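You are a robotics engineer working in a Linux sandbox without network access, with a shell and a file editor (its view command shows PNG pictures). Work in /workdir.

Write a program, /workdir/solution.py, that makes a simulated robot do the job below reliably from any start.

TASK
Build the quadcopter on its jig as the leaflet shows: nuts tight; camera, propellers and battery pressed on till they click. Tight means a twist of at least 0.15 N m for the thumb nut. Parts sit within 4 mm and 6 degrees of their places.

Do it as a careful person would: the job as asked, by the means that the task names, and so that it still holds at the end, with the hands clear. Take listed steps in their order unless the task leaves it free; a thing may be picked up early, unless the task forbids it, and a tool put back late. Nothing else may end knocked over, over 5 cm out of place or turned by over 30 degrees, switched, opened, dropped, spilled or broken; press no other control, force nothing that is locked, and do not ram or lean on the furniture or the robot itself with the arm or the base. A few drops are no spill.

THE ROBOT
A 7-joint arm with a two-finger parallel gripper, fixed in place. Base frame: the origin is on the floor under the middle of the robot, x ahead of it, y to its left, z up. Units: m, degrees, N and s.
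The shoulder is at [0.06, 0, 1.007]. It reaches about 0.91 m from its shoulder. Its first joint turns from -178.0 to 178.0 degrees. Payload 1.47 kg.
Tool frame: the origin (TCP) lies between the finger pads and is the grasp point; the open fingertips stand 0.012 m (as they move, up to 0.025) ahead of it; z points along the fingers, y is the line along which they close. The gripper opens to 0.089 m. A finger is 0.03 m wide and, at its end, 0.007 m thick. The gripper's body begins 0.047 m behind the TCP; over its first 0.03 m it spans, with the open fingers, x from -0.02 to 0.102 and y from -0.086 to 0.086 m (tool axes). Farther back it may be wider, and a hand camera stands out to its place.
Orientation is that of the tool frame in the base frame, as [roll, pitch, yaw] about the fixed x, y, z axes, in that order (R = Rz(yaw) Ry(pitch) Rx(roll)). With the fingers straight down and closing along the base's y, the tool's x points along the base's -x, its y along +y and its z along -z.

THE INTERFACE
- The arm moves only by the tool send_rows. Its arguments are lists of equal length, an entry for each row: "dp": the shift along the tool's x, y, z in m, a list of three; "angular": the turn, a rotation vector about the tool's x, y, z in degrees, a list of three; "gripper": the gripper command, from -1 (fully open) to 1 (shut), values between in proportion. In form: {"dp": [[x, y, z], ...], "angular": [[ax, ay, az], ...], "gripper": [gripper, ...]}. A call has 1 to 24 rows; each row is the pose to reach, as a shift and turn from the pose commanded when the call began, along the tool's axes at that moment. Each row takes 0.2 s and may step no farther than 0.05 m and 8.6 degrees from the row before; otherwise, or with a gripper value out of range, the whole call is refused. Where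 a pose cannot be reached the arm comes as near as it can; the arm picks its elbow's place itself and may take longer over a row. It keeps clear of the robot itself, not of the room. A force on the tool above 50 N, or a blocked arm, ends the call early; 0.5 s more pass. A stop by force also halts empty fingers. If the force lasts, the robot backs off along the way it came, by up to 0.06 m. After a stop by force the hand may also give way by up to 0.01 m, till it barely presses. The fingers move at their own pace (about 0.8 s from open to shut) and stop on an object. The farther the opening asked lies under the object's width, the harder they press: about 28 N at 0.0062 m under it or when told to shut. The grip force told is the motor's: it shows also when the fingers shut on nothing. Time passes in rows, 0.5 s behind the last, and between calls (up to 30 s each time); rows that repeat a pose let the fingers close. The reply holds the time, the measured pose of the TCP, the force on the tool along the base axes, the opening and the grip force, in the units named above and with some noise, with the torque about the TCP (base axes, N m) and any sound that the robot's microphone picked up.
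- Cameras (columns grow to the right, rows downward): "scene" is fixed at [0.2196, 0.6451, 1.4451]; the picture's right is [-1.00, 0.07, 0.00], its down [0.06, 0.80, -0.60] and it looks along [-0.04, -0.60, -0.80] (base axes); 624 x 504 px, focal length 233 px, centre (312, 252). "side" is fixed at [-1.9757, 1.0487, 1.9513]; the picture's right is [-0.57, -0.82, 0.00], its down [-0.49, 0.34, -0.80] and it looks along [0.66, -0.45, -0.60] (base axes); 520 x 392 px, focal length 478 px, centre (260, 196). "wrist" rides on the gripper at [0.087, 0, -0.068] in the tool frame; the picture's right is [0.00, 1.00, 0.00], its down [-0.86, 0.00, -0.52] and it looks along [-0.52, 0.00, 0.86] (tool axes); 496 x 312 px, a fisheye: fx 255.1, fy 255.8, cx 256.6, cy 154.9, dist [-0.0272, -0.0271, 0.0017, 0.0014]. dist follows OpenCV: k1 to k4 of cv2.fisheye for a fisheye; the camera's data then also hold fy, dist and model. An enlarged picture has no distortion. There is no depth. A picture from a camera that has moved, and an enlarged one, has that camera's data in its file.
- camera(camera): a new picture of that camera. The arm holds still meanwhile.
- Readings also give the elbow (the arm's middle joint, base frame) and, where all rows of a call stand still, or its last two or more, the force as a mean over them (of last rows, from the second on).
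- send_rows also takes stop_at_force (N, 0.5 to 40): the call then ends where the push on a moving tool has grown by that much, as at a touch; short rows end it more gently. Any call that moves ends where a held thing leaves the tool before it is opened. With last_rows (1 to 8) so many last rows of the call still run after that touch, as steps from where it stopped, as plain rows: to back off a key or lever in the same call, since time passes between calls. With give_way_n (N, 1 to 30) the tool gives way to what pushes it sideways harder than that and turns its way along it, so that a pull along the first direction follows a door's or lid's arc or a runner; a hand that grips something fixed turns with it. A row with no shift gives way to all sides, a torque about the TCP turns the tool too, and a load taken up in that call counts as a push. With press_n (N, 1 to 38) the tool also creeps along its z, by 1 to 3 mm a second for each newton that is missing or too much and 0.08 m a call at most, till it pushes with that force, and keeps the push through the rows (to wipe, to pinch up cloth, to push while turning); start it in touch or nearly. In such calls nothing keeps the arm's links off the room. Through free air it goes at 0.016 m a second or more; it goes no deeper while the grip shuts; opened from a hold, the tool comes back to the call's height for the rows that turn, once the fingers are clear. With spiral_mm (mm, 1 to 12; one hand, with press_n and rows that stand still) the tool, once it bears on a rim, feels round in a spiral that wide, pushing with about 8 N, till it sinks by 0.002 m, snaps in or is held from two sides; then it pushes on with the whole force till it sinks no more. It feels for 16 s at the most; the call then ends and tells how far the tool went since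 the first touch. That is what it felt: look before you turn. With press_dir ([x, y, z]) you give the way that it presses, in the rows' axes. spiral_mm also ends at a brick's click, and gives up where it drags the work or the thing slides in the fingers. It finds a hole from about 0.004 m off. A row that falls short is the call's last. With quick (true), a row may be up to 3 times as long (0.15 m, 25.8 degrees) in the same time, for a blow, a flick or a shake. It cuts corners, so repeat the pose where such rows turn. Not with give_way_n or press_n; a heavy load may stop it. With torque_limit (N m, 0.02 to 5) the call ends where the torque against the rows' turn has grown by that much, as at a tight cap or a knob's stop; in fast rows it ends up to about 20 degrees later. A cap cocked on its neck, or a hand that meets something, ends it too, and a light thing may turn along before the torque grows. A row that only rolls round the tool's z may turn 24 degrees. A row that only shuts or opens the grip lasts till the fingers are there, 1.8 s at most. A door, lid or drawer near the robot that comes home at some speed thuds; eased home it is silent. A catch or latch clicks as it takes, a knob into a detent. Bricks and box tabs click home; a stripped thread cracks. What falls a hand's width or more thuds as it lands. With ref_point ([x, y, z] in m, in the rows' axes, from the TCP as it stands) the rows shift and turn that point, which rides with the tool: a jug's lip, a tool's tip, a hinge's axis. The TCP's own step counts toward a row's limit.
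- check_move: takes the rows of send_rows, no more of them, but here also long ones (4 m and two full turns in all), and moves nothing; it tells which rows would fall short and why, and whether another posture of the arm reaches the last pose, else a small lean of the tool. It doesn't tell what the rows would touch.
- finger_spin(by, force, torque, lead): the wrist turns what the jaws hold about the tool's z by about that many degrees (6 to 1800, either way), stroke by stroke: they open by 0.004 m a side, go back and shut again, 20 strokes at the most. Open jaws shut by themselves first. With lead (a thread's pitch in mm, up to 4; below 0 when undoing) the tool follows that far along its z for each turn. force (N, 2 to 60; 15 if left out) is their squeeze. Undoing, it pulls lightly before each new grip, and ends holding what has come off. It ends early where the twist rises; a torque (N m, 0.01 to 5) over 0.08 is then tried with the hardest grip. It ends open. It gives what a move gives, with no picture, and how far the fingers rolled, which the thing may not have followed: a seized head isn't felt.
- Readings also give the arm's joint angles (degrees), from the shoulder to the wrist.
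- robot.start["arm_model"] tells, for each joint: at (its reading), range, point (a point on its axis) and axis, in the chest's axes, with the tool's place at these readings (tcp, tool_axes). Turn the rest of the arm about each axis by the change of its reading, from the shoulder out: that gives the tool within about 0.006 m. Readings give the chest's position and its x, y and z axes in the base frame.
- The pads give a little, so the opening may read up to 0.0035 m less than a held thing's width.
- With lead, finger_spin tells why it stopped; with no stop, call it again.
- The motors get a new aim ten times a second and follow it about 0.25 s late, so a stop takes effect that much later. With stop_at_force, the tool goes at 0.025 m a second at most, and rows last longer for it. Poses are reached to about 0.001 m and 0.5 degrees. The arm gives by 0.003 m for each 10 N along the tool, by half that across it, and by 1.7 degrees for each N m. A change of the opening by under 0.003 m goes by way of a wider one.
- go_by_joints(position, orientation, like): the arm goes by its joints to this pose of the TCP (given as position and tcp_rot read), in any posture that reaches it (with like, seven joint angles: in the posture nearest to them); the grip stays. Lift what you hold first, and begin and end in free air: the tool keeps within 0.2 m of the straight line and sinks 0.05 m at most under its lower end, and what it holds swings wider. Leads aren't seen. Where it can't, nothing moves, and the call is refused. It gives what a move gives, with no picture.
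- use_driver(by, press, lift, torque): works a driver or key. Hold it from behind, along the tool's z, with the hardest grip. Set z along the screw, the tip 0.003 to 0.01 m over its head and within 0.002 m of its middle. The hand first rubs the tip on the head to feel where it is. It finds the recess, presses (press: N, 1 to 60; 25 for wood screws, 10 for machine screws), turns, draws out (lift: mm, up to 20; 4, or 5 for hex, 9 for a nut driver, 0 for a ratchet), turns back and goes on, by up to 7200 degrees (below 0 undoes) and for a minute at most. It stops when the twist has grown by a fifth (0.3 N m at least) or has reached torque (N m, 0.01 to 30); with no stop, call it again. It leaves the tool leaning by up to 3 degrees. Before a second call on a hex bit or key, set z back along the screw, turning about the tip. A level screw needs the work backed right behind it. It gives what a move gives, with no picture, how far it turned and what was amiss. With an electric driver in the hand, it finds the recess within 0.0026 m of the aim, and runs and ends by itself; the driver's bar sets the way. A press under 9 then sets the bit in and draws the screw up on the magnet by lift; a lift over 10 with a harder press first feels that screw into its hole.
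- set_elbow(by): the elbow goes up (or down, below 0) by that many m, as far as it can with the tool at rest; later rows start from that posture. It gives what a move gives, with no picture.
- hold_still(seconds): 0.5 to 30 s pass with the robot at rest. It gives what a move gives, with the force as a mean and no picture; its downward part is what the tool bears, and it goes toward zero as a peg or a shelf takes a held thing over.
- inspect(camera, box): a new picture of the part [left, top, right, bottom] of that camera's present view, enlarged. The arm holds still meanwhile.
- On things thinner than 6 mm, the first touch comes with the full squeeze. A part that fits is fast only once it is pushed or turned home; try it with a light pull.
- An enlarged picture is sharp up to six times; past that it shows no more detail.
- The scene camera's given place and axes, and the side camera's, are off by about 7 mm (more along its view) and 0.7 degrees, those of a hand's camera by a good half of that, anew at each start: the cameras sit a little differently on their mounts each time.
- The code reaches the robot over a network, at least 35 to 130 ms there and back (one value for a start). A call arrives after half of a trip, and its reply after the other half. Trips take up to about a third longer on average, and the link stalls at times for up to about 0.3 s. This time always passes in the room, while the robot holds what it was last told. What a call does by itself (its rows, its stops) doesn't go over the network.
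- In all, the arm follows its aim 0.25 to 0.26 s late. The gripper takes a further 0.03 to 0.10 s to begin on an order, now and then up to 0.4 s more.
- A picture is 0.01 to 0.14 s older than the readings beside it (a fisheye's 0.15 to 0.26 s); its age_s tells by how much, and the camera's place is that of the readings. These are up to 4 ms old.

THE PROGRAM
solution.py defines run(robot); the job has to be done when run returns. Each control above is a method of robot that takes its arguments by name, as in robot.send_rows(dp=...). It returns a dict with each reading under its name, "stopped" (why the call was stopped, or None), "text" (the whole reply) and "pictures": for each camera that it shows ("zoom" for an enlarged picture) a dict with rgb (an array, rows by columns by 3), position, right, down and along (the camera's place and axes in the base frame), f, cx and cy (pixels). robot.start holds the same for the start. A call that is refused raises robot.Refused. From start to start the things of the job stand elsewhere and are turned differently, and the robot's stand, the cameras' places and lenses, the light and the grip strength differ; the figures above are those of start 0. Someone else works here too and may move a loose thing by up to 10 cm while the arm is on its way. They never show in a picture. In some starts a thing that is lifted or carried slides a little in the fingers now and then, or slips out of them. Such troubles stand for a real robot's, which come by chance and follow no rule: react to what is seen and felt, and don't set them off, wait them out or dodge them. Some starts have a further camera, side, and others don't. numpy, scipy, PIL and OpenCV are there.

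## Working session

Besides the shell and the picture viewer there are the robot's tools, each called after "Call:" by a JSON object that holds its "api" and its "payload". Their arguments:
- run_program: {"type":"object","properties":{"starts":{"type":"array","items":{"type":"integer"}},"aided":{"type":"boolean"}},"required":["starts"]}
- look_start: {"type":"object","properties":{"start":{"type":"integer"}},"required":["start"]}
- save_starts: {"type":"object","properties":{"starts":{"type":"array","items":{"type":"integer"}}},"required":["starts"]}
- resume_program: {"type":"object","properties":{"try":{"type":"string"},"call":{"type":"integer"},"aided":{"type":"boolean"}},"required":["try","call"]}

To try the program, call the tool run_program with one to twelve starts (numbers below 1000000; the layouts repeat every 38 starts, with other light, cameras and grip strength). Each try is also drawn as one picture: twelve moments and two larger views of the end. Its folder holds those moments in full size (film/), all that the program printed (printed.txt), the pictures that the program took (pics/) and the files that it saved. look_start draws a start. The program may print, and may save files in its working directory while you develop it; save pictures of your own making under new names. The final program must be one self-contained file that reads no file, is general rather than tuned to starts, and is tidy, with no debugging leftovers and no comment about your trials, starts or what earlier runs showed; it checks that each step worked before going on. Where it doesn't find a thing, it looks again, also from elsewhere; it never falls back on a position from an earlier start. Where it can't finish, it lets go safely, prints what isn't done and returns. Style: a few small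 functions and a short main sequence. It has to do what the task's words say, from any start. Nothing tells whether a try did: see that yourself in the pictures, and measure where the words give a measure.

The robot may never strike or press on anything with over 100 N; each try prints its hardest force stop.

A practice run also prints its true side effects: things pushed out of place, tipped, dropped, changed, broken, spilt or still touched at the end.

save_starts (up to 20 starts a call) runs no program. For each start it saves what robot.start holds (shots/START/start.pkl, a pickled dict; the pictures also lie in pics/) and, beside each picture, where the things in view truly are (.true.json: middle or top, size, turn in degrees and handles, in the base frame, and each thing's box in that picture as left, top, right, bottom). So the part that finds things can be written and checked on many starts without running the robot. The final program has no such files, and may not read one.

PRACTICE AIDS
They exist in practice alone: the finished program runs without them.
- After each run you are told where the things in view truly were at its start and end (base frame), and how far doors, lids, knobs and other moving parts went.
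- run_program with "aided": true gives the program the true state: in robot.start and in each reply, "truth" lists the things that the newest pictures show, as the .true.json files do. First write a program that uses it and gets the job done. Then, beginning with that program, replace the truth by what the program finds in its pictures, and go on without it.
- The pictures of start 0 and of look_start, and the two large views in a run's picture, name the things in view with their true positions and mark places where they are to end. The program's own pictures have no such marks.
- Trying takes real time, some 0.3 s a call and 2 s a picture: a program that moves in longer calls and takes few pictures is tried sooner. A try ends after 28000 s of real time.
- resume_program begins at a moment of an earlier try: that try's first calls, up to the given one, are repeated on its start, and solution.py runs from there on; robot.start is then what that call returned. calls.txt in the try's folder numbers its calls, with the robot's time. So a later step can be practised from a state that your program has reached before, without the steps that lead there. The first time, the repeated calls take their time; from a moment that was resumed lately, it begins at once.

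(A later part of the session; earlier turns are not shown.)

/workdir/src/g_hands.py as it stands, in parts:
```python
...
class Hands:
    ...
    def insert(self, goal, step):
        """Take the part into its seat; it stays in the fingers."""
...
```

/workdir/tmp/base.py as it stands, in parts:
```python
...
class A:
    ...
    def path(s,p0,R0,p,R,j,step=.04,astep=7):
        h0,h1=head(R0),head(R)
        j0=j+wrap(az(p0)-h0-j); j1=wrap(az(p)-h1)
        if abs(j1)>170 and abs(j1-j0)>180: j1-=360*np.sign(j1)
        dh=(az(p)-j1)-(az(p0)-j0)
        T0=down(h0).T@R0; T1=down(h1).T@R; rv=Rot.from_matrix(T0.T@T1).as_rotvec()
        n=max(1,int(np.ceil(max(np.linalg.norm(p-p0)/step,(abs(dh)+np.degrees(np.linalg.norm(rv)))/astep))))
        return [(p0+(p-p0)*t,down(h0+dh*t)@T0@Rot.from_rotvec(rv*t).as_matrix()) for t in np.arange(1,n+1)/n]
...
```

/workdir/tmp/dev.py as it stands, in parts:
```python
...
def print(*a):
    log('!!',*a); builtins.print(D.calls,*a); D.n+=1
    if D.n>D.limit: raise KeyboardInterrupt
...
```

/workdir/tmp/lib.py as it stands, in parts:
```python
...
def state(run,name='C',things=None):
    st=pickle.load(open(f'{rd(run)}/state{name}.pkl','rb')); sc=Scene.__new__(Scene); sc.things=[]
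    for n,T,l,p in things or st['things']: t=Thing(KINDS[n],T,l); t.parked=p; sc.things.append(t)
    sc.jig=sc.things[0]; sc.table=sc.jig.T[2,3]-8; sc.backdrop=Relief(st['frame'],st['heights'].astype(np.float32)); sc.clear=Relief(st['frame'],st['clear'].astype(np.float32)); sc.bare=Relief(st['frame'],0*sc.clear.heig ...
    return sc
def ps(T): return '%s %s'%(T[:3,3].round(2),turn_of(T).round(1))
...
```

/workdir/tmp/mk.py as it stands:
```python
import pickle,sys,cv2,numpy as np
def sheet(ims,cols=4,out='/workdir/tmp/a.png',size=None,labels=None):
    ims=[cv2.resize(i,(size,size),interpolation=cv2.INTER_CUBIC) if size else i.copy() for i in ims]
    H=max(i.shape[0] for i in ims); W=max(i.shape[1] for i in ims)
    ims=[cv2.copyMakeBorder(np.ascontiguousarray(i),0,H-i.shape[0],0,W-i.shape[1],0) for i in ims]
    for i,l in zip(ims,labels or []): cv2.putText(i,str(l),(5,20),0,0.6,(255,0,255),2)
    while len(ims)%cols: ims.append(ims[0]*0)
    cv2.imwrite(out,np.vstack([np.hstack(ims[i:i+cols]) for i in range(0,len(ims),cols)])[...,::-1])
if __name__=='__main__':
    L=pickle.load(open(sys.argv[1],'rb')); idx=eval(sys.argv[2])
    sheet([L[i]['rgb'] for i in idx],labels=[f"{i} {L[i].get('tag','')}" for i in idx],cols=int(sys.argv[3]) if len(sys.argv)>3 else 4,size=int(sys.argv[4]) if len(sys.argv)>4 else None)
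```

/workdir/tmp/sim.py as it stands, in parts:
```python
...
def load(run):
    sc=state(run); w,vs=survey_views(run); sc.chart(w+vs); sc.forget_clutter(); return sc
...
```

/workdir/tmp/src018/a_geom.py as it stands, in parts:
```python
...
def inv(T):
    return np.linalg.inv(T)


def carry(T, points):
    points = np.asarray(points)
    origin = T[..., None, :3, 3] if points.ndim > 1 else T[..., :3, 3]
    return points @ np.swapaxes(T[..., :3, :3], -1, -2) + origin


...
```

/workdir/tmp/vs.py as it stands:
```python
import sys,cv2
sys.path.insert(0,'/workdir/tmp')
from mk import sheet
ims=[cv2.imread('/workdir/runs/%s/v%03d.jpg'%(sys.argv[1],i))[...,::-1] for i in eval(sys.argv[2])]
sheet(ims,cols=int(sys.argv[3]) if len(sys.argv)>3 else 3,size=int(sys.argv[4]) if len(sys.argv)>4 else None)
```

View /workdir/tmp/b.png

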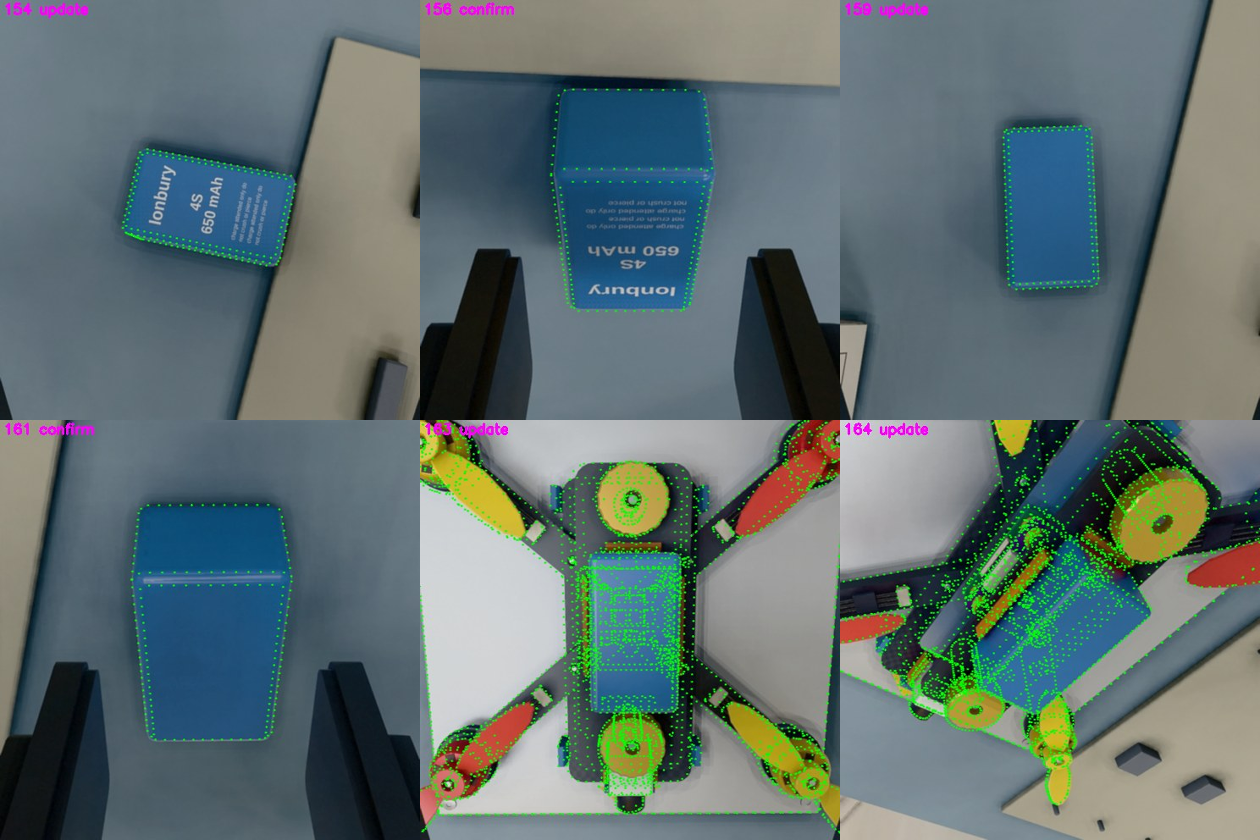

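```bash
cd /workdir; cat src/f_grips.py; sed -n 60,212p src/a_geom.py
```

```text
# ---------------------------------------------------------------- choosing a grip

PITCHES = (0, *[s * p for p in (6, 12, 20, 28, 36, 45, 55, 68, 80, 90, 112, 126, 132, 145) for s in SIGNS])
ROLLS = (0, -7, 7, -15, 15, -25, 25)
PLAY = 4.0

# The tool's pose and the faces' in the part's frame, those faces, the part's goal, and how far above it the fingers let go.
Grip = namedtuple("Grip", "G frame faces goal drop merit")


def hand_gap(room, poses, width):
    """How far the hand stays over the room, with its fingers shut on this width or opened a little wider."""
    points = np.vstack([finger_points(width), finger_points(width + 2 * PLAY)])
    return np.minimum(room.near.gap(poses, points), room.wide.gap(poses, BODY_POINTS) - 4)


def ease(poses):
    """What it costs the arm to take these tool poses; infinite where it cannot."""
    fine, stretch, roll = posture(poses)
    cost = np.maximum(stretch - 600, 0) / 100 + np.maximum(np.abs(roll) - 150, 0) / 100 + tilt_of(poses @ FLIP) / 120
    return np.where(fine & (np.abs(roll) < 169) & (poses[..., 2, 2] < -0.4), cost, np.inf)


def hold_on(faces, local):
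    """How firmly the pads hold two faces, for tool poses in their frame; far below zero if they miss."""
    x, z = np.meshgrid(np.linspace(-0.5, 0.5, int(faces.length / 2) + 2) * faces.length,
                       np.linspace(-0.5, 0.5, int(faces.height / 1.5) + 2) * faces.height)
    merits = []
    for side in SIGNS:
        spots = carry(inv(local), np.column_stack([x.ravel(), np.full(x.size, side * faces.width / 2), z.ravel()]))
        inside = np.minimum(tip_reach(faces.width) - spots[..., 2], 15 - np.abs(spots[..., 0]))
        bite, area = inside.max(1), np.clip(inside - 0.5, 0, 1).mean(1) * faces.length * faces.height
        merits.append(np.where(bite > 1.9, 0.5 * np.log(np.clip(bite, 1, 7)) + 0.1 * np.log(np.clip(area, 1, 40)), -9))
    return np.minimum(*merits)


@functools.cache
def grip_table(kind, faces):
    """Tool poses on two faces, as deep as the part's own shape allows: the faces' frames, the poses in them, merits."""
    sides = (0, -5, 5, -9, 9, -12.5, 12.5) if faces.length < 10 else (0,)
    heading, pitch, roll, side = np.array(list(itertools.product(faces.headings, PITCHES, ROLLS, sides)), float).T
    frames = pose(faces.middle, np.outer(heading, UP))
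    depth = min(faces.height / 2 + faces.past, 11) - tip_reach(faces.width)
    local = (FLIP @ pose(turn=np.outer(pitch, (0, 1, 0))) @ pose(turn=np.outer(roll, (1, 0, 0)))
             @ pose(np.outer(side, (1, 0, 0)) + UP * depth))
    back = np.zeros(len(local), np.float32)
    for chunk in np.array_split(np.arange(len(local)), len(local) // 500 + 1):
        x, y, z = np.moveaxis(carry(inv(frames[chunk] @ local[chunk]), kind.shape.skin), -1, 0)
        slack = 0.8 + np.abs(np.sin(np.radians(roll[chunk, None]))) * faces.height / 2
        fingers = (np.abs(x) < 17) & (np.abs(y) > faces.width / 2 + slack) & (np.abs(y) < faces.width / 2 + PLAY + 13)
        limits = np.where(fingers, tip_reach(faces.width) + 1, np.where((np.abs(x) < 26) & (np.abs(y) < 64), -43, -70))
        back[chunk] = np.maximum((limits - z).max(1), 0)
    local = local @ pose(-np.outer(back, UP))
    merit = faces.merit - np.abs(pitch) / 100 - np.abs(roll) / 30 - np.abs(side) / 30
    usable = hold_on(faces, local) > 0
    return frames[usable], local[usable], merit[usable]


def backed_off(local, tools, room, width, spare=0.0):
    """The grips drawn back along the fingers till the hand is free of the room, and the gaps that are left."""
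    for _ in range(2):
        back = np.clip(-hand_gap(room, tools, width) - spare, 0, 30) / -tools[:, 2, 2]
        local, tools = local @ pose(-np.outer(back, UP)), tools @ pose(-np.outer(back, UP))
    return local, hand_gap(room, tools, width)


def suits(step, G):
    """Which tool poses, in the part's frame, can do this step: level ones, in line with what has to be pushed."""
    spot, within = step.near
    upright = G[..., 2, 2] < {"screw": -0.999, "click": -0.92, None: -0.5}[step.fix]
    return upright & (np.abs(G[..., 2, 1]) < 0.01) & (np.linalg.norm(carry(G, (0, 0, 20))[..., :2] - (spot, 0), axis=-1) < within)


def best_grip_on(faces, thing, goals, costs, room, step):
    """The best grip on these faces that takes the thing to one of the goals."""
    frames, local, merit = grip_table(thing.kind, faces)
    merit = merit - ease(thing.T @ frames @ local) + RANDOM.random(len(merit)) * 0.2 * max(thing.tries - 1, 0)
    keep, most = np.flatnonzero(np.isfinite(merit) & (step is None or suits(step, frames @ local))), step.drop if step else 1
    keep = keep[np.argsort(-merit[keep])[:3000]]
    if not len(keep):
        return None
    frames, local, merit = frames[keep], local[keep], merit[keep]
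    local, gap = backed_off(local, thing.T @ frames @ local, room, faces.width)
    hold = np.where(gap > -0.5, hold_on(faces, local), -9)
    keep = np.flatnonzero(hold > 0)
    pairs = (merit + hold)[keep, None] - costs - ease(goals @ (frames @ local)[keep, None])
    order = np.argsort(-pairs.ravel())[:min(np.isfinite(pairs).sum(), 6000)]
    for start in range(0, len(order), 600):
        k, goal = np.unravel_index(order[start:start + 600], pairs.shape)
        rest, k = pairs[k, goal] - hold[keep[k]], keep[k]
        final, gap = backed_off(local[k], goals[goal] @ frames[k] @ local[k], room, faces.width, most)
        drop, firm = np.maximum(-gap, 0), hold_on(faces, final)
        tools = thing.T @ frames[k] @ final
        free = np.min([hand_gap(room, tools @ at(z=-back), faces.width) for back in (0, 8, 20)], 0) > -0.5
        total = np.where(free & (drop < most + 0.5) & (firm > 0), rest + firm - drop / 25, -np.inf)
        best = np.argmax(total)
        if np.isfinite(total[best]):
            frame = frames[k[best]]
            return Grip(frame @ final[best], frame, faces, goals[goal[best]], min(drop[best], most), total[best])
    return None


def best_grip(thing, goals, costs, room, step=None):
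    grips = [best_grip_on(faces, thing, goals, costs, room, step) for faces in thing.kind.faces]
    return max(filter(None, grips), key=lambda grip: grip.merit, default=None)


def ways_to_lie(thing):
    """Sets of poses over the origin in which the thing may be let go, the best set first: upright, on a side that
    brings it nearer to upright, or as it lies. Each may also have a lean from which the thing rights itself."""
    kind = thing.kind
    leans = pose(turn=[*[(s * kind.rights * share, 0, 0) for s in SIGNS for share in (0.6, 1)],
                       *[(0, s * min(kind.rights, 15), 0) for s in SIGNS]])
    for rest in np.eye(4), *[R for R in kind.rests if 60 < tilt_of(R) < tilt_of(thing.T) - 30], thing.T:
        for ways in rest[None], leans @ rest:
            lowest = carry(ways, kind.shape.corners)[..., 2].min(1)
            yield shifted(ways, -carry(ways, kind.shape.middle) * [1, 1, 0] - np.outer(lowest, UP))


def parking_places(thing, scene, ways, count=24):
    """Poses for the thing to lie in these ways on free places within easy reach, and what each costs."""
    relief, others = scene.relief(thing), scene.bare.with_things([t for t in scene.loose() if t is not thing])
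    high, low = relief.widened(13), Relief(relief.frame, cv2.erode(relief.heights, np.ones((11, 11))))
    taken = Relief(relief.frame, others.widened(13).heights + scene.no_parking.heights + scene.clear.widened(25).heights
                   + (high.heights > 8.5) + (low.heights < -1))
    spots, _ = grid_points(relief.frame, GRID[1], 12)
    reach = np.linalg.norm((spots - SHOULDER)[:, :2], axis=1)
    spots = spots[(reach > 300) & (reach < 640) & (np.abs(carry(inv(scene.jig.T), spots)[:, 1]) < 380)
                  & (taken.under(spots) < scene.table + 0.5)]
    poses = (pose(spots)[:, None] @ pose(turn=np.outer(np.arange(0, 360, 30), UP))).reshape(-1, 4, 4)
    points = carry(poses, carry(ways[0], thing.shape.skin[::max(len(thing.shape.skin) // 60, 1)]) * [1, 1, 0])
    free = taken.under(points).max(1) < scene.table + 0.5
    poses, points = poses[free], points[free]
    poses[:, 2, 3] = relief.under(points).max(1)
    costs = (np.abs(np.linalg.norm(poses[:, :3, 3] - thing.middle, axis=1) - 150 * (thing.parked > 1)) / 1000
             + RANDOM.random(len(poses)) * 0.1 + np.maximum(scene.table + 125 - scene.elbow_room.under(poses[:, :3, 3]), 0) / 70
             + np.abs(np.linalg.norm((poses[:, :3, 3] - SHOULDER)[:, :2], axis=1) - 470) / 1000
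             + 0.3 * (relief.widened(24).under(points).max(1) > poses[:, 2, 3] + 7)
             + (high.under(points).max(1) - low.under(points).min(1) > 1))
    best = np.argsort(costs)[:count]
    return (poses[best, None] @ ways).reshape(-1, 4, 4), (costs[best, None] + tilt_of(ways) / 35).ravel()


def parking_grip(thing, scene, *without):
    """The best grip that takes the thing to a parking place, were these other things not there."""
    room = scene.room(thing, *without)
    grips = (best_grip(thing, *parking_places(thing, scene, ways), room) for ways in ways_to_lie(thing))
    return next(filter(None, grips), None)


def best_shove(thing, scene):
    """A pose beside the thing for the shut fingers, and their way from there that shoves it over free ground, at best
    toward easier reach; None without one."""
    room, crowded, tips = scene.room(thing), scene.room(), finger_points(0)
    course, heading, lean, back = np.array(list(itertools.product(ALL_ROUND, ALL_ROUND[::2], (0, 15, 30, 45), (20, 32, 48, 70)))).T
    ways = pose(turn=np.outer(course, UP))[:, :3, 0]
    tools = pointing_down(heading, np.outer(lean, unit(np.cross(thing.middle - SHOULDER, UP))))
    tools = shifted(tools, thing.middle - ways * back[:, None] - tools[:, :3, 2] * tip_reach(0))
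    costs = (ease(tools) + ease(shifted(tools, 66 * ways)) + RANDOM.random(len(tools)) * 0.3
             + np.abs(np.linalg.norm((thing.middle + 50 * ways - SHOULDER)[:, :2], axis=1) - 470) / 50)
    for k in np.argsort(costs)[:np.isfinite(costs).sum()]:
        steps = np.outer(range(0, 67, 11), ways[k])
        if (room.near.gap(pose(steps[2:]) @ thing.T, thing.shape.skin).min() < -2.5
                or scene.clear.under(thing.middle + steps[-1]) > scene.table + 1):
            continue
        path = pose(steps) @ tools[k]
        path = shifted(path, (1.2 - room.near.gap(path, tips).min()) * UP)
        if (crowded.near.gap(path[2], tips) < -1.2 and hand_gap(crowded, path[0], 0) > -1
                and hand_gap(room, path, 0).min() > -1 and np.isfinite(ease(path)).all()):
            return path[0], steps[-1]
    return None
def shifted(T, shift):
    T = T.copy()
    T[..., :3, 3] += shift
    return T


def turned(T, yaw):
    """The pose turned about the upright through its own origin, by one angle or by several."""
    return pose(T[:3, 3], np.multiply.outer(yaw, UP)) @ shifted(T, -T[:3, 3])


def distance(A, B):
    return np.linalg.norm((A - B)[..., :3, 3], axis=-1)


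def angle_between(A, B):
    return np.linalg.norm(turn_of(inv(A) @ B), axis=-1)


def camera_pose(picture):
    axes = Rotation.from_matrix(np.column_stack([picture[k] for k in ("right", "down", "along")])).as_matrix()
    return from_axes(*axes.T, np.array(picture["position"]) * 1000)


def bearing(v):
    return np.degrees(np.arctan2(v[..., 1], v[..., 0]))


def tilt_of(T):
    return np.degrees(np.arccos(np.clip(T[..., 2, 2], -1, 1)))


# ---------------------------------------------------------------- shapes made of convex solids

class Solid:
    """The convex hull of some corners, in one colour."""

    def __init__(self, colour, corners):
        self.colour = colour
        _, first = np.unique(np.round(corners, 6), axis=0, return_index=True)
        self.corners = np.asarray(corners, float)[np.sort(first)]
        hull = ConvexHull(self.corners)
        self.planes = np.unique(np.round(hull.equations, 6), axis=0)
        self.middle = (self.corners.min(0) + self.corners.max(0)) / 2
        self.radius = np.linalg.norm(self.corners - self.middle, axis=1).max()
        edges = {}
        for face, others, plane in zip(hull.simplices, hull.neighbors, hull.equations):
            for k, other in enumerate(others):
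                if plane[:3] @ hull.equations[other, :3] < 0.9999:
                    edges[tuple(sorted(np.delete(face, k)))] = plane[:3], hull.equations[other, :3]
        self.edges = np.array([[*self.corners[list(e)], *edges[e]] for e in sorted(edges)])

    def moved(self, T):
        return Solid(self.colour, carry(T, self.corners))


def block(colour, x, y, length, width, z0, z1, r=0.0, bevel=0.0, under=0.0):
    """An upright block with corners rounded by r, and bevels at its top and under it."""
    count = 32 if r > 8 else 24 if r > 2.6 else 12
    a = (np.arange(count) + 0.5) * 2 * math.pi / count
    way = np.column_stack([np.cos(a), np.sin(a)]) / math.cos(0.75 * math.pi / count)
    corners = []
    for z, inset in ((z0, under), (z0 + under, 0), (z1 - bevel, 0), (z1, bevel)):
        arc = max(r - inset, 0)
        ring = np.sign(way) * (np.array([length, width]) / 2 - inset - arc) + arc * way
        corners += [(x + u, y + v, z) for u, v in ring]
    return Solid(colour, corners)


def disc(colour, x, y, diameter, z0, z1, bevel=0.0, under=0.0):
    return block(colour, x, y, diameter, diameter, z0, z1, diameter / 2, bevel, under)


def hole(x, y, diameter, z):
    return disc("any", x, y, diameter, z, z + 0.02)


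def patch(colour, outline, z):
    return Solid(colour, [(x, y, z + dz) for x, y in outline for dz in (0, 0.03)])


def first_hit(solids, origin, rays):
    """How far along each unit ray the first solid lies, and which one it is (-1 for none)."""
    depth, index = np.full(len(rays), np.inf), np.full(len(rays), -1)
    for k, solid in enumerate(solids):
        to = solid.middle - origin
        near = np.flatnonzero((rays @ to) ** 2 > to @ to - solid.radius ** 2)
        if len(near):
            slope = rays[near] @ solid.planes[:, :3].T
            t = -(solid.planes @ [*origin, 1]) / np.where(slope == 0, 1e-12, slope)
            enter = np.where(slope < 0, t, 0).max(1)
            hit = (enter < np.where(slope < 0, np.inf, t).min(1)) & (enter < depth[near])
            depth[near[hit]], index[near[hit]] = enter[hit], k
    return depth, index


class Shape:
    """Solids in one frame, with points spread along their edges."""
    WAYS = unit(np.array([w for w in itertools.product(range(-2, 3), repeat=3) if max(map(abs, w)) == 2], float))

    def __init__(self, solids):
        self.solids = solids
        self.colours = np.array([COLOURS.index(s.colour) for s in solids] + [0])
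        self.corners = np.vstack([s.corners for s in solids])
        self.low, self.high = self.corners.min(0), self.corners.max(0)
        self.middle = (self.low + self.high) / 2
        self.radius = np.linalg.norm(self.corners - self.middle, axis=1).max()
        edges = np.vstack([s.edges for s in solids])
        length = np.linalg.norm(edges[:, 1] - edges[:, 0], axis=1)
        reach = np.cumsum(length)
        marks = np.arange(0.3, reach[-1], math.sqrt(self.radius) / 5)
        k = np.searchsorted(reach, marks)
        self.along = unit(edges[k, 1] - edges[k, 0])
        self.points = edges[k, 1] - self.along * (reach[k] - marks)[:, None]
        self.normals = edges[k, 2:]
        _, few = np.unique(np.round(self.points / 3), axis=0, return_index=True)
        self.skin = self.points[few]
        self.pairs = np.zeros((len(self.WAYS), 2, 96, 3), np.float32)
        self.pair_colours = np.zeros((len(self.WAYS), 96), int)

    def outline(self, eye):
        """The edge points seen from the eye: index, outward direction, and the colours inside and outside."""
        to = self.points - eye
        facing = np.einsum("nij,nj->ni", self.normals, to) < 0
        sharp = np.sum(self.normals[:, 0] * self.normals[:, 1], 1) < 0.8
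        k = np.flatnonzero((facing[:, 0] != facing[:, 1]) | (facing[:, 0] & sharp))
        out = unit(np.cross(self.along[k], to[k]))
        out *= np.sign(np.sum(out * self.normals[k].sum(1), 1))[:, None]
        depth, hit = first_hit(self.solids, eye, unit(np.vstack([to[k] - 0.15 * out, to[k] + 0.15 * out])))
        inside, outside = self.colours[hit].reshape(2, -1)
        seen = depth[len(k):] > np.linalg.norm(to[k], axis=1) - 0.6
        seen &= (np.abs(np.sum(self.along[k] * unit(to[k]), 1)) < 0.97) & (inside + outside > 0)
        seen &= (inside != outside) | (inside != COLOURS.index("black"))
        flip = inside == 0
        out[flip] *= -1
        return k[seen], out[seen], np.where(flip, outside, inside)[seen], np.where(flip, 0, outside)[seen]

    def pairs_from(self, eyes):
        """For each eye, pairs of points on both sides of the colour borders, and the colour on the inner side."""
        ways = np.argmax((eyes - self.middle) @ self.WAYS.T, 1)
        for way in set(ways[self.pair_colours[ways, 0] == 0]):
            eye = self.middle + (200 + 3 * self.radius) * self.WAYS[way]
            k, out, inside, outside = self.outline(eye)
            pick = np.flatnonzero(inside != outside)
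            pick = pick[np.arange(96) * 37 % 96 * len(pick) // 96]
            points, out, inside = self.points[k[pick]], out[pick], inside[pick]
            span = (0.12 + np.arange(96) * 0.618 % 1 * 0.4) * math.sqrt(self.radius)
            for side, sign in enumerate((-1, 1)):
                _, hit = first_hit(self.solids, eye, unit(points + sign * span[:, None] * out - eye))
                fitting = (self.colours[hit] == inside) == (sign < 0)
                self.pairs[way, side] = points + sign * np.where(fitting, span, 0.6)[:, None] * out
            self.pair_colours[way] = inside
        return ways
```

```bash
cd /workdir; tmp/lg 021_start49 170 | grep -v -E "left |turned" | awk '/STEP 14/{f=1} f' | head -90
```

```text
 832 1447.2 ==== STEP 14 yellow propeller real 2331 cpu 95 mem 487
 836 1452.1 check yellow motor arm True 0.74 0.74 [-0.35 -0.56 -0.14] [ 0.   0.  -0.5] 182 TRUE d[-0.1  0.5 -0. ] t0 y-0
 842 1460.7 find yellow propeller fit1.05 at[176.  40.  -4.] t1 TRUE d[-0.1  0.8 -0.7] t0 y-0 [183, 184]
 842 1460.7 pick yellow propeller w14 m1.20 drop0.0 pitch0 roll0 tip[0.  0.  1.8] to [-66. -75.  35.]
 846 1469.8 confirm True 185 [-0.05 -0.27  0.67] [-0.3 -0.4 -0. ]
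 854 1484.8 held 186 0.14  | 0.82 d[-0.1  0.1 -0. ] r[-0.2 -0.4 -0.2] | 0.85 d[-0.2  0.2  0.1] r[ 0.7 -0.8 -0.3] TRUE d[-0.  -0.5 -0.6] t1 y-0
 859 1493.0 lowered True 1.1
 859 1493.0 inserted [ 0.2  -0.07  1.07] [ 0.1 -0.1 -0.2]
 862 1496.5 BUILT yellow propeller [0. 0. 0.] [ 0.  0. -0.] TRUE d[-0.4  0.3  0.8] t0 y-0
 862 1496.5 ==== STEP 15 red propeller real 2398 cpu 96 mem 487
 866 1502.6 check red motor arm True 0.69 0.72 [0.24 1.09 0.69] [-0.  -0.   0.9] 188 TRUE d[0.3 0.6 0. ] t0 y0
 870 1508.4 find red propeller fit1.06 at[-308. -261.   -5.] t1 TRUE d[-0.1 -0.1 -0. ] t0 y1 [189, 190]
 870 1508.4 pick red propeller w14 m-1.34 drop0.0 pitch-45 roll0 tip[ 9.6  0.  12.3] to [ -52. -272.   -1.]
 870 1508.4 !! there is no free way for the arm
 876 1519.6 check red motor arm True 0.69 0.70 [ 0.22 -0.12 -0.62] [ 0.  -0.  -0.3] 192 TRUE d[0.1 0.5 0. ] t0 y1
 880 1527.0 find red propeller fit1.06 at[ 151. -313.    2.] t1 TRUE d[ 0.  -0.4 -0.7] t0 y0 [193, 194]
 880 1527.0 pick red propeller w14 m1.03 drop0.0 pitch0 roll0 tip[5.  0.  1.8] to [-67.  76.  34.]
 882 1529.7 confirm True 195 [ 0.04 -0.03  0.02] [ 0.1 -0.   0. ]
 890 1546.1 held 196 0.17  | 0.80 d[0.  0.1 0.1] r[0.6 0.3 2.1] | 0.84 d[0.1 0.2 0.1] r[-2.7 -0.1  2.4] TRUE d[ 0.5 -0.3 -0.2] t1 y-0
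 897 1558.4 rub (1.6,) [ 0.5  0.2 -1. ]
 898 1560.9 lowered True 0.8
 898 1560.9 inserted [-0.25  0.57  0.76] [ 0.1 -0.1 -0. ]
 901 1564.3 BUILT red propeller [0. 0. 0.] [ 0. -0.  0.] TRUE d[-0.1  0.6  0.9] t0 y-0
 901 1564.3 ==== STEP 16 red propeller real 2507 cpu 100 mem 487
 905 1570.5 check red motor arm True 0.76 0.76 [-0.66  1.2   0.14] [0.  0.  1.2] 198 TRUE d[0.3 0.  0. ] t0 y0
 909 1576.5 find red propeller fit1.05 at[-307. -261.   -3.] t0 TRUE d[ 0.3  0.2 -1.5] t0 y1 [199, 200]
 909 1576.5 pick red propeller w14 m-1.17 drop0.0 pitch-45 roll0 tip[10.6  0.  11.4] to [  20. -224.   -1.]
 912 1580.7 confirm True 201 [ 0.25  0.11 -0.44] [-0.  -0.1  0.1]
 917 1588.6 !! there is no free way for the arm
 917 1588.6 !! there is no free way for the arm
 921 1598.2 held 202 0.28  | 0.86 d[0.1 0.1 0.2] r[-0.   0.1  0.2] | 0.87 d[-0.1  0.1  0.5] r[-0.1 -0.3  0.1] TRUE d[-0.4  0.6 -0.3] t0 y1
 925 1605.2 parked red propeller fit1.05 at[  20. -248.    3.] t0 TRUE d[-0.2 -0.6 -1.7] t0 y0
 930 1611.7 check red motor arm True 0.74 0.74 [-0.19 -0.36  0.08] [ 0.  -0.   0.1] 204 TRUE d[ 0.1 -0.4  0. ] t0 y-0
 934 1617.1 find red propeller fit1.05 at[  20. -248.    2.] t0 TRUE d[-0.3 -0.6 -1. ] t0 y0 [205, 206]
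 934 1617.1 pick red propeller w14 m1.41 drop0.0 pitch-6 roll0 tip[0.2 0.  2. ] to [ 67. -74.  35.]
 937 1627.1 confirm True 207 [ 0.12 -0.12  0.12] [ 0.1 -0.2 -0.1]
 944 1638.2 held 208 0.07  | 0.80 d[-0.   0.1 -0. ] r[-0.1  0.1  0.1] | 0.82 d[-0.   0.1  0.1] r[-3.5  0.  -0. ] TRUE d[ 0.2 -0.2 -0.9] t1 y0
 949 1646.3 lowered True 1.1
 949 1646.3 inserted [-0.07 -0.12  1.08] [ 0.1 -0.2  0.2]
 952 1649.8 BUILT red propeller [-0.  0.  0.] [ 0. -0.  0.] TRUE d[-0.7 -0.1  0.8] t0 y1
 952 1649.8 ==== STEP 17 yellow propeller real 2625 cpu 104 mem 487
 956 1655.3 check yellow motor arm True 0.65 0.68 [-1.05 -0.51 -0.04] [-0.   0.  -1.5] 210 TRUE d[-0.6  0.1  0.1] t0 y0
1102 1861.1 !! no yellow propeller was found
1106 1869.9 check yellow motor arm True 0.75 0.75 [0.34 0.   0.31] [-0.  -0.   0.1] 283 TRUE d[-0.5  0.4  0.1] t0 y0
1254 2075.8 !! no yellow propeller was found
1258 2084.8 check yellow motor arm True 0.72 0.72 [-0.22 -0.22  0.09] [-0.  0. -0.] 358 TRUE d[-0.3  0.2  0.1] t0 y0
1413 2300.8 !! no yellow propeller was found
1417 2309.4 check yellow motor arm True 0.68 0.68 [0.23 0.15 0.01] [ 0.  -0.  -0.1] 433 TRUE d[-0.5  0.4  0.1] t0 y0
1481 2400.9 TOO LONG
1481 2400.9 Traceback (most recent call last):
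  File "solution.py", line 2090, in run
    try: _run(robot)
         ~~~~^^^^^^^
  File "solution.py", line 1974, in run
    job.build(len(STEPS))
    ~~~~~~~~~^^^^^^^^^^^^
  File "solution.py", line 1942, in build
    if len(self.built) < count and not self.keep_trying(self.advance, 14):
                                       ~~~~~~~~~~~~~~~~^^^^^^^^^^^^^^^^^^
  File "solution.py", line 1955, in keep_trying
    if action():
       ~~~~~~^^
  File "solution.py", line 2018, in g
    b=safe(before,s,*a); r=f(s,*a,**k); safe(after,s,r,b,*a)
                           ~^^^^^^^^^^
  File "solution.py", line 1934, in advance
    thing = self.fit(STEPS[number])
  File "solution.py", line 1904, in fit
    thing, views = self.eyes.find(step.kind)
                   ~~~~~~~~~~~~~~^^^^^^^^^^^
  File "solution.py", line 2018, in g
    b=safe(before,s,*a); r=f(s,*a,**k); safe(after,s,r,b,*a)
                           ~^^^^^^^^^^
  File "solution.py", line 1535, in find
    self.scene.update(self.tiles(35))
                      ~~~~~~~~~~^^^^
  File "solution.py", line 1495, in tiles
    return list(filter(None, [self.look(spot, 160, 330, centred=True) for spot in spots
                              ~~~~~~~~~^^^^^^^^^^^^^^^^^^^^^^^^^^^^^^
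  File "solution.py", line 1445, in look
    self.arm.travel(tools[k], room, opening=FULL_OPEN)
    ~~~~~~~~~~~~~~~^^^^^^^^^^^^^^^^^^^^^^^^^^^^^^^^^^^
  File "solution.py", line 648, in travel
    self.note(self.robot.set_elbow(by=0.3))
              ~~~~~~~~~~~~~~~~~~~~^^^^^^^^
  File "solution.py", line 1997, in f
    if D.stept and D.t-D.stept>D.patience: log('TOO LONG'); raise KeyboardInterrupt
                                                            ^^^^^^^^^^^^^^^^^^^^^^^
KeyboardInterrupt
```

```bash
cd /workdir; tmp/lg 021_start49 190 | grep -E "yellow propeller|CLEAR|!!|STEP" | head -60; python - <<'E'
import sys; sys.path.insert(0,'tmp')
from lib import *
import json,glob
for f in glob.glob('shots/49/pics/*true.json'):
    d=json.load(open(f)); d=d['things'] if isinstance(d,dict) else d
    print(f,[(t['name'],t.get('centre')) for t in d if 'prop' in t['name']])
sc=state('021_start49','17'); print(ps(sc.jig.T)); print(carry(inv(sc.jig.T),np.array([456,449,755.])))
for t in sc.things: print(t.kind.name,t.loose,carry(inv(sc.jig.T),t.middle).round())
E
```

```text
  63   94.4    + found yellow propeller fit1.06 at[-88. -78.   6.] t1 TRUE d[ 0.5  0.5 -2.2] t0 y-0
  63   94.4    + found yellow propeller fit1.02 at[-100.   66.   -1.] t26 TRUE d[ 0.5  0.1 -0.8] t30 y-0
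  63   94.4 ==== CLEAR ['sleeve fit1.02 at[ 61. -57.  12.] t0 TRUE d[-0.6 -0.  -0.5] t0 y37', 'camera fit0.92 at[18. 56. 12.] t172 ', 'yellow propeller fit1.06 at[-88. -78.   6.] t1 TRUE d[ 
  63   94.4 ==== STEP 0 bottom plate real 178 cpu 24 mem 353
 102  180.2 find yellow propeller fit1.04 at[-88. -78.   5.] t0 TRUE d[ 0.5  0.4 -1.1] t0 y-0 [38, 39]
 102  180.2 !! the fingers cannot get at the yellow propeller
 124  224.2 find yellow propeller fit1.01 at[-100.   66.   -0.] t29 TRUE d[ 0.3  0.2 -1.2] t30 y-0 [44, 45]
 124  224.2 pick yellow propeller w14 m-0.24 drop0.0 pitch6 roll-7 tip[5.1 0.2 3.6] to [176.  40.  -7.]
 138  253.5 parked yellow propeller fit1.01 at[176.  40.  -3.] t0 TRUE d[ 0.4  0.7 -1.1] t0 y1
 143  262.2 find yellow propeller fit1.05 at[-88. -78.   4.] t0 TRUE d[ 0.6  0.5 -0.9] t0 y-0 [48, 49]
 143  262.2 SHOVE yellow propeller fit1.05 at[-88. -78.   4.] t0 TRUE d[ 0.6  0.5 -0.9] t0 y-0 [-63.75  17.08   0.  ] (np.float64(119.99999999999999), array([ 0., -0.,  0.]))
 156  292.1 find yellow propeller fit1.00 at[-80. -90.   5.] t0 TRUE d[-0.4 -0.4 -1.6] t0 y-0 [50, 51]
 156  292.1 pick yellow propeller w14 m-1.40 drop1.0 pitch0 roll7 tip[24.   0.2  0.6] to [176. -68.  -7.]
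 165  305.5 !! the yellow propeller was not caught
 169  313.0    - lost yellow propeller fit1.00 at[-80. -90.   5.] t0 TRUE d[-0.4 -2.5  1.5] t90 y-1
 179  331.3 find yellow propeller fit1.05 at[176.  40.  -3.] t0 TRUE d[ 0.1  0.4 -1.2] t0 y-0 [57, 58]
 209  380.8 ==== STEP 1 yellow motor arm real 508 cpu 51 mem 487
 213  387.1    + found yellow propeller fit0.71 at[-74. -96.   8.] t19 TRUE d[ 8.1 -1.5 -1.5] t90 y-37
 235  420.2 ==== STEP 2 red motor arm real 559 cpu 53 mem 487
 239  427.6    - lost yellow propeller fit0.71 at[-74. -96.   8.] t19 TRUE d[ 8.1 -1.5 -1.5] t90 y-37
 247  444.8 find yellow propeller fit1.04 at[176.  40.  -3.] t0 TRUE d[-0.   0.4 -1.1] t0 y-0 [75, 76]
 274  489.5 ==== STEP 3 red motor arm real 627 cpu 61 mem 487
 322  574.8 ==== STEP 4 yellow motor arm real 704 cpu 64 mem 487
 367  653.1 ==== STEP 5 clamp plate real 782 cpu 67 mem 487
 414  738.9 ==== STEP 6 speed controller real 880 cpu 71 mem 487
 440  781.7 ==== STEP 7 flight controller real 939 cpu 74 mem 487
 450  798.6 !! the fingers met something at the flight controller
 460  813.7 !! the fingers met something at the flight controller
 512  903.5 ==== STEP 8 camera real 1103 cpu 82 mem 487
 533  939.1 ==== STEP 9 sleeve real 1153 cpu 83 mem 487
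 565  996.8 ==== STEP 10 sleeve real 1283 cpu 85 mem 487
 592 1043.0 ==== STEP 11 top plate real 1365 cpu 87 mem 487
 618 1083.6 ==== STEP 12 thumb nut real 1419 cpu 88 mem 487
 702 1231.7 ==== STEP 13 thumb nut real 1752 cpu 92 mem 487
 832 1447.2 ==== STEP 14 yellow propeller real 2331 cpu 95 mem 487
 842 1460.7 find yellow propeller fit1.05 at[176.  40.  -4.] t1 TRUE d[-0.1  0.8 -0.7] t0 y-0 [183, 184]
 842 1460.7 pick yellow propeller w14 m1.20 drop0.0 pitch0 roll0 tip[0.  0.  1.8] to [-66. -75.  35.]
 862 1496.5 BUILT yellow propeller [0. 0. 0.] [ 0.  0. -0.] TRUE d[-0.4  0.3  0.8] t0 y-0
 862 1496.5 ==== STEP 15 red propeller real 2398 cpu 96 mem 487
 870 1508.4 !! there is no free way for the arm
 901 1564.3 ==== STEP 16 red propeller real 2507 cpu 100 mem 487
 917 1588.6 !! there is no free way for the arm
 917 1588.6 !! there is no free way for the arm
 952 1649.8 ==== STEP 17 yellow propeller real 2625 cpu 104 mem 487
1102 1861.1 !! no yellow propeller was found
1254 2075.8 !! no yellow propeller was found
1413 2300.8 !! no yellow propeller was found
    job.build(len(STEPS))
    thing = self.fit(STEPS[number])
shots/49/pics/000_wrist.true.json [('red propeller', [0.136, 0.444, 0.75]), ('yellow propeller', [0.471, 0.447, 0.752]), ('yellow propeller', [0.581, 0.353, 0.747]), ('red propeller', [0.497, 0.731, 0.744])]
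shots/49/pics/000_side.true.json [('red propeller', [0.136, 0.444, 0.75]), ('yellow propeller', [0.471, 0.447, 0.752]), ('yellow propeller', [0.581, 0.353, 0.747]), ('red propeller', [0.497, 0.731, 0.744])]
shots/49/pics/000_scene.true.json [('red propeller', [0.136, 0.444, 0.75]), ('yellow propeller', [0.471, 0.447, 0.752]), ('yellow propeller', [0.581, 0.353, 0.747]), ('red propeller', [0.497, 0.731, 0.744])]
[463.24 328.8  748.48] [   0.     0.  -135.2]
[-79.62 -90.35   6.46]
jig False [ 6. -0.  3.]
arm card False [  27. -262.    0.]
plate card False [ 39. 254.  -0.]
bottom plate False [12. -0. 34.]
yellow motor arm False [-41. -46.  28.]
red motor arm False [-42.  47.  27.]
red motor arm False [ 42. -45.  28.]
yellow motor arm False [42. 47. 27.]
clamp plate False [ 0.  0. 29.]
speed controller False [-6. -0. 26.]
flight controller False [-0. -0. 34.]
camera False [73. -0. 22.]
sleeve False [-44.  -1.  33.]
sleeve False [44.  0. 33.]
battery True [100. 303.  11.]
top plate False [ 1.  0. 50.]
thumb nut False [-44.  -0.  55.]
thumb nut False [45.  1. 55.]
yellow propeller False [-66. -75.  39.]
red propeller False [-67.  76.  39.]
red propeller False [ 67. -74.  39.]
```

View /workdir/runs/021_start49/film.png

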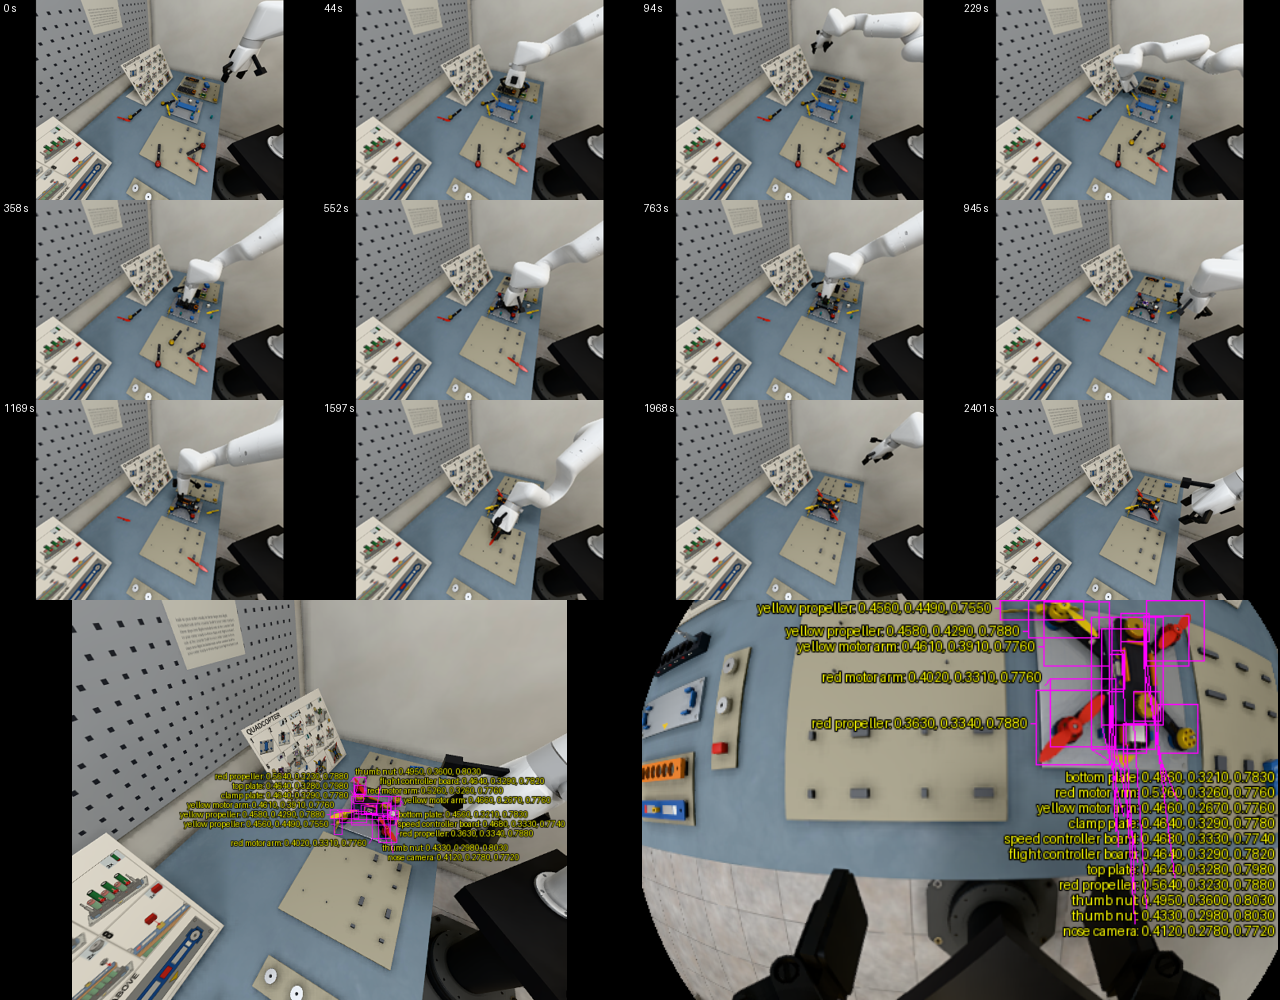

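```bash
cd /workdir; python tmp/vs.py 021_start49 "[48,50,51,52,53,54,66,181,182]" 3 420; awk '$1>=143 && $1<=170' runs/021_start49/out.txt | cut -c1-190
```

```text
 143  262.2 find yellow propeller fit1.05 at[-88. -78.   4.] t0 TRUE d[ 0.6  0.5 -0.9] t0 y-0 [48, 49]
 143  262.2 SHOVE yellow propeller fit1.05 at[-88. -78.   4.] t0 TRUE d[ 0.6  0.5 -0.9] t0 y-0 [-63.75  17.08   0.  ] (np.float64(119.99999999999999), array([ 0., -0.,  0.]))
 144  269.6   . send_rows 22 {} z817.7 j7,53,-12 F [0.5, 0.6, 0.3] M [0.0, -0.04, -0.02] o0.0 g22  
 145  272.1   . send_rows 9 {} z801.5 j6,59,-53 F [-0.2, -0.8, -0.2] M [0.0, 0.01, 0.0] o0.0 g23  
 146  273.5   . set_elbow 0 {'by': 0.3} z801.5 j25,46,-68 F [0.1, 0.6, -1.2] M [-0.02, -0.05, 0.01] o0.0 g23  out of reach, approached as far as the arm can: row 1
 147  274.7   . send_rows 3 {} z801.4 j26,47,-67 F [-0.2, 0.5, -0.4] M [0.0, 0.02, 0.03] o0.0 g22  
 148  276.5   . send_rows 6 {'stop_at_force': 3} z781.2 j26,48,-67 F [0.0, 0.6, -0.4] M [-0.01, 0.03, 0.01] o0.0 g24  
 149  279.3   . send_rows 11 {'stop_at_force': 3} z773.0 j26,49,-67 F [0.0, 0.5, -0.5] M [0.0, 0.01, 0.03] o0.0 g22  
 149  279.3    left 0.7
 150  280.1   . send_rows 1 {} z773.8 j26,49,-67 F [0.4, 0.1, 0.9] M [0.01, 0.0, -0.04] o0.0 g22  
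 151  284.2   . send_rows 17 {'stop_at_force': 6} z775.5 j29,42,-61 F [2.5, -0.1, 2.6] M [-0.04, -0.04, 0.01] o0.0 g23  
 152  286.2   . send_rows 7 {} z805.3 j28,40,-63 F [-0.4, 0.5, -0.3] M [0.0, 0.0, 0.02] o0.0 g22  
 153  288.6   . send_rows 9 {} z841.4 j15,22,-51 F [0.3, -0.7, -0.2] M [-0.01, -0.02, 0.02] o88.1 g0  
 155  292.1   . send_rows 13 {} z858.3 j26,22,-78 F [-0.4, 0.0, -0.7] M [0.05, -0.02, 0.02] o88.1 g0  
 156  292.1 find yellow propeller fit1.00 at[-80. -90.   5.] t0 TRUE d[-0.4 -0.4 -1.6] t0 y-0 [50, 51]
 156  292.1 pick yellow propeller w14 m-1.40 drop1.0 pitch0 roll7 tip[24.   0.2  0.6] to [176. -68.  -7.]
 157  295.4   . send_rows 7 {} z806.0 j30,45,-81 F [0.1, -0.4, -0.3] M [-0.04, 0.02, -0.02] o22.2 g0  
 158  295.4 confirm True 52 [ 0.04 -0.04 -0.14] [ 0.   0.1 -0. ]
 159  296.8   . send_rows 3 {'stop_at_force': 5} z797.2 j30,45,-80 F [0.1, -0.4, 0.1] M [-0.01, 0.0, -0.01] o22.2 g0  
 160  298.0   . send_rows 3 {'stop_at_force': 5} z788.5 j30,46,-80 F [-0.8, 0.0, 0.6] M [0.06, 0.0, 0.0] o22.2 g0  
 161  300.6   . send_rows 10 {'stop_at_force': 3} z774.4 j31,47,-80 F [0.4, 0.9, -0.6] M [-0.03, -0.01, -0.01] o22.2 g0  
 161  300.6    left 0.4
 162  302.0   . send_rows 2 {} z774.4 j31,47,-80 F [-0.2, 0.7, 0.0] M [-0.03, 0.01, 0.0] o2.1 g25  
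 163  303.2   . send_rows 2 {} z774.4 j31,47,-80 F [0.4, -0.2, 0.7] M [0.03, -0.01, -0.02] o21.8 g0  
 164  304.5   . send_rows 3 {} z788.7 j30,46,-80 F [-0.1, 0.2, -0.4] M [0.02, -0.02, -0.01] o21.8 g0  
 165  305.5   . send_rows 2 {} z807.7 j30,44,-81 F [0.6, 0.5, -0.6] M [0.03, 0.0, -0.01] o21.8 g0  
 165  305.5 !! the yellow propeller was not caught
 166  309.4   . send_rows 13 {} z832.9 j-5,23,-72 F [0.0, 0.3, -0.1] M [-0.02, 0.0, 0.02] o89.0 g0  
 168  313.0   . send_rows 14 {} z866.1 j29,32,-80 F [1.2, -0.3, -0.2] M [0.01, 0.03, 0.0] o89.0 g0  
 169  313.0    - lost yellow propeller fit1.00 at[-80. -90.   5.] t0 TRUE d[-0.4 -2.5  1.5] t90 y-1
 170  317.7   . send_rows 10 {} z943.1 j10,27,-79 F [0.1, 0.2, 0.1] M [0.02, 0.02, 0.01] o89.0 g0  
```

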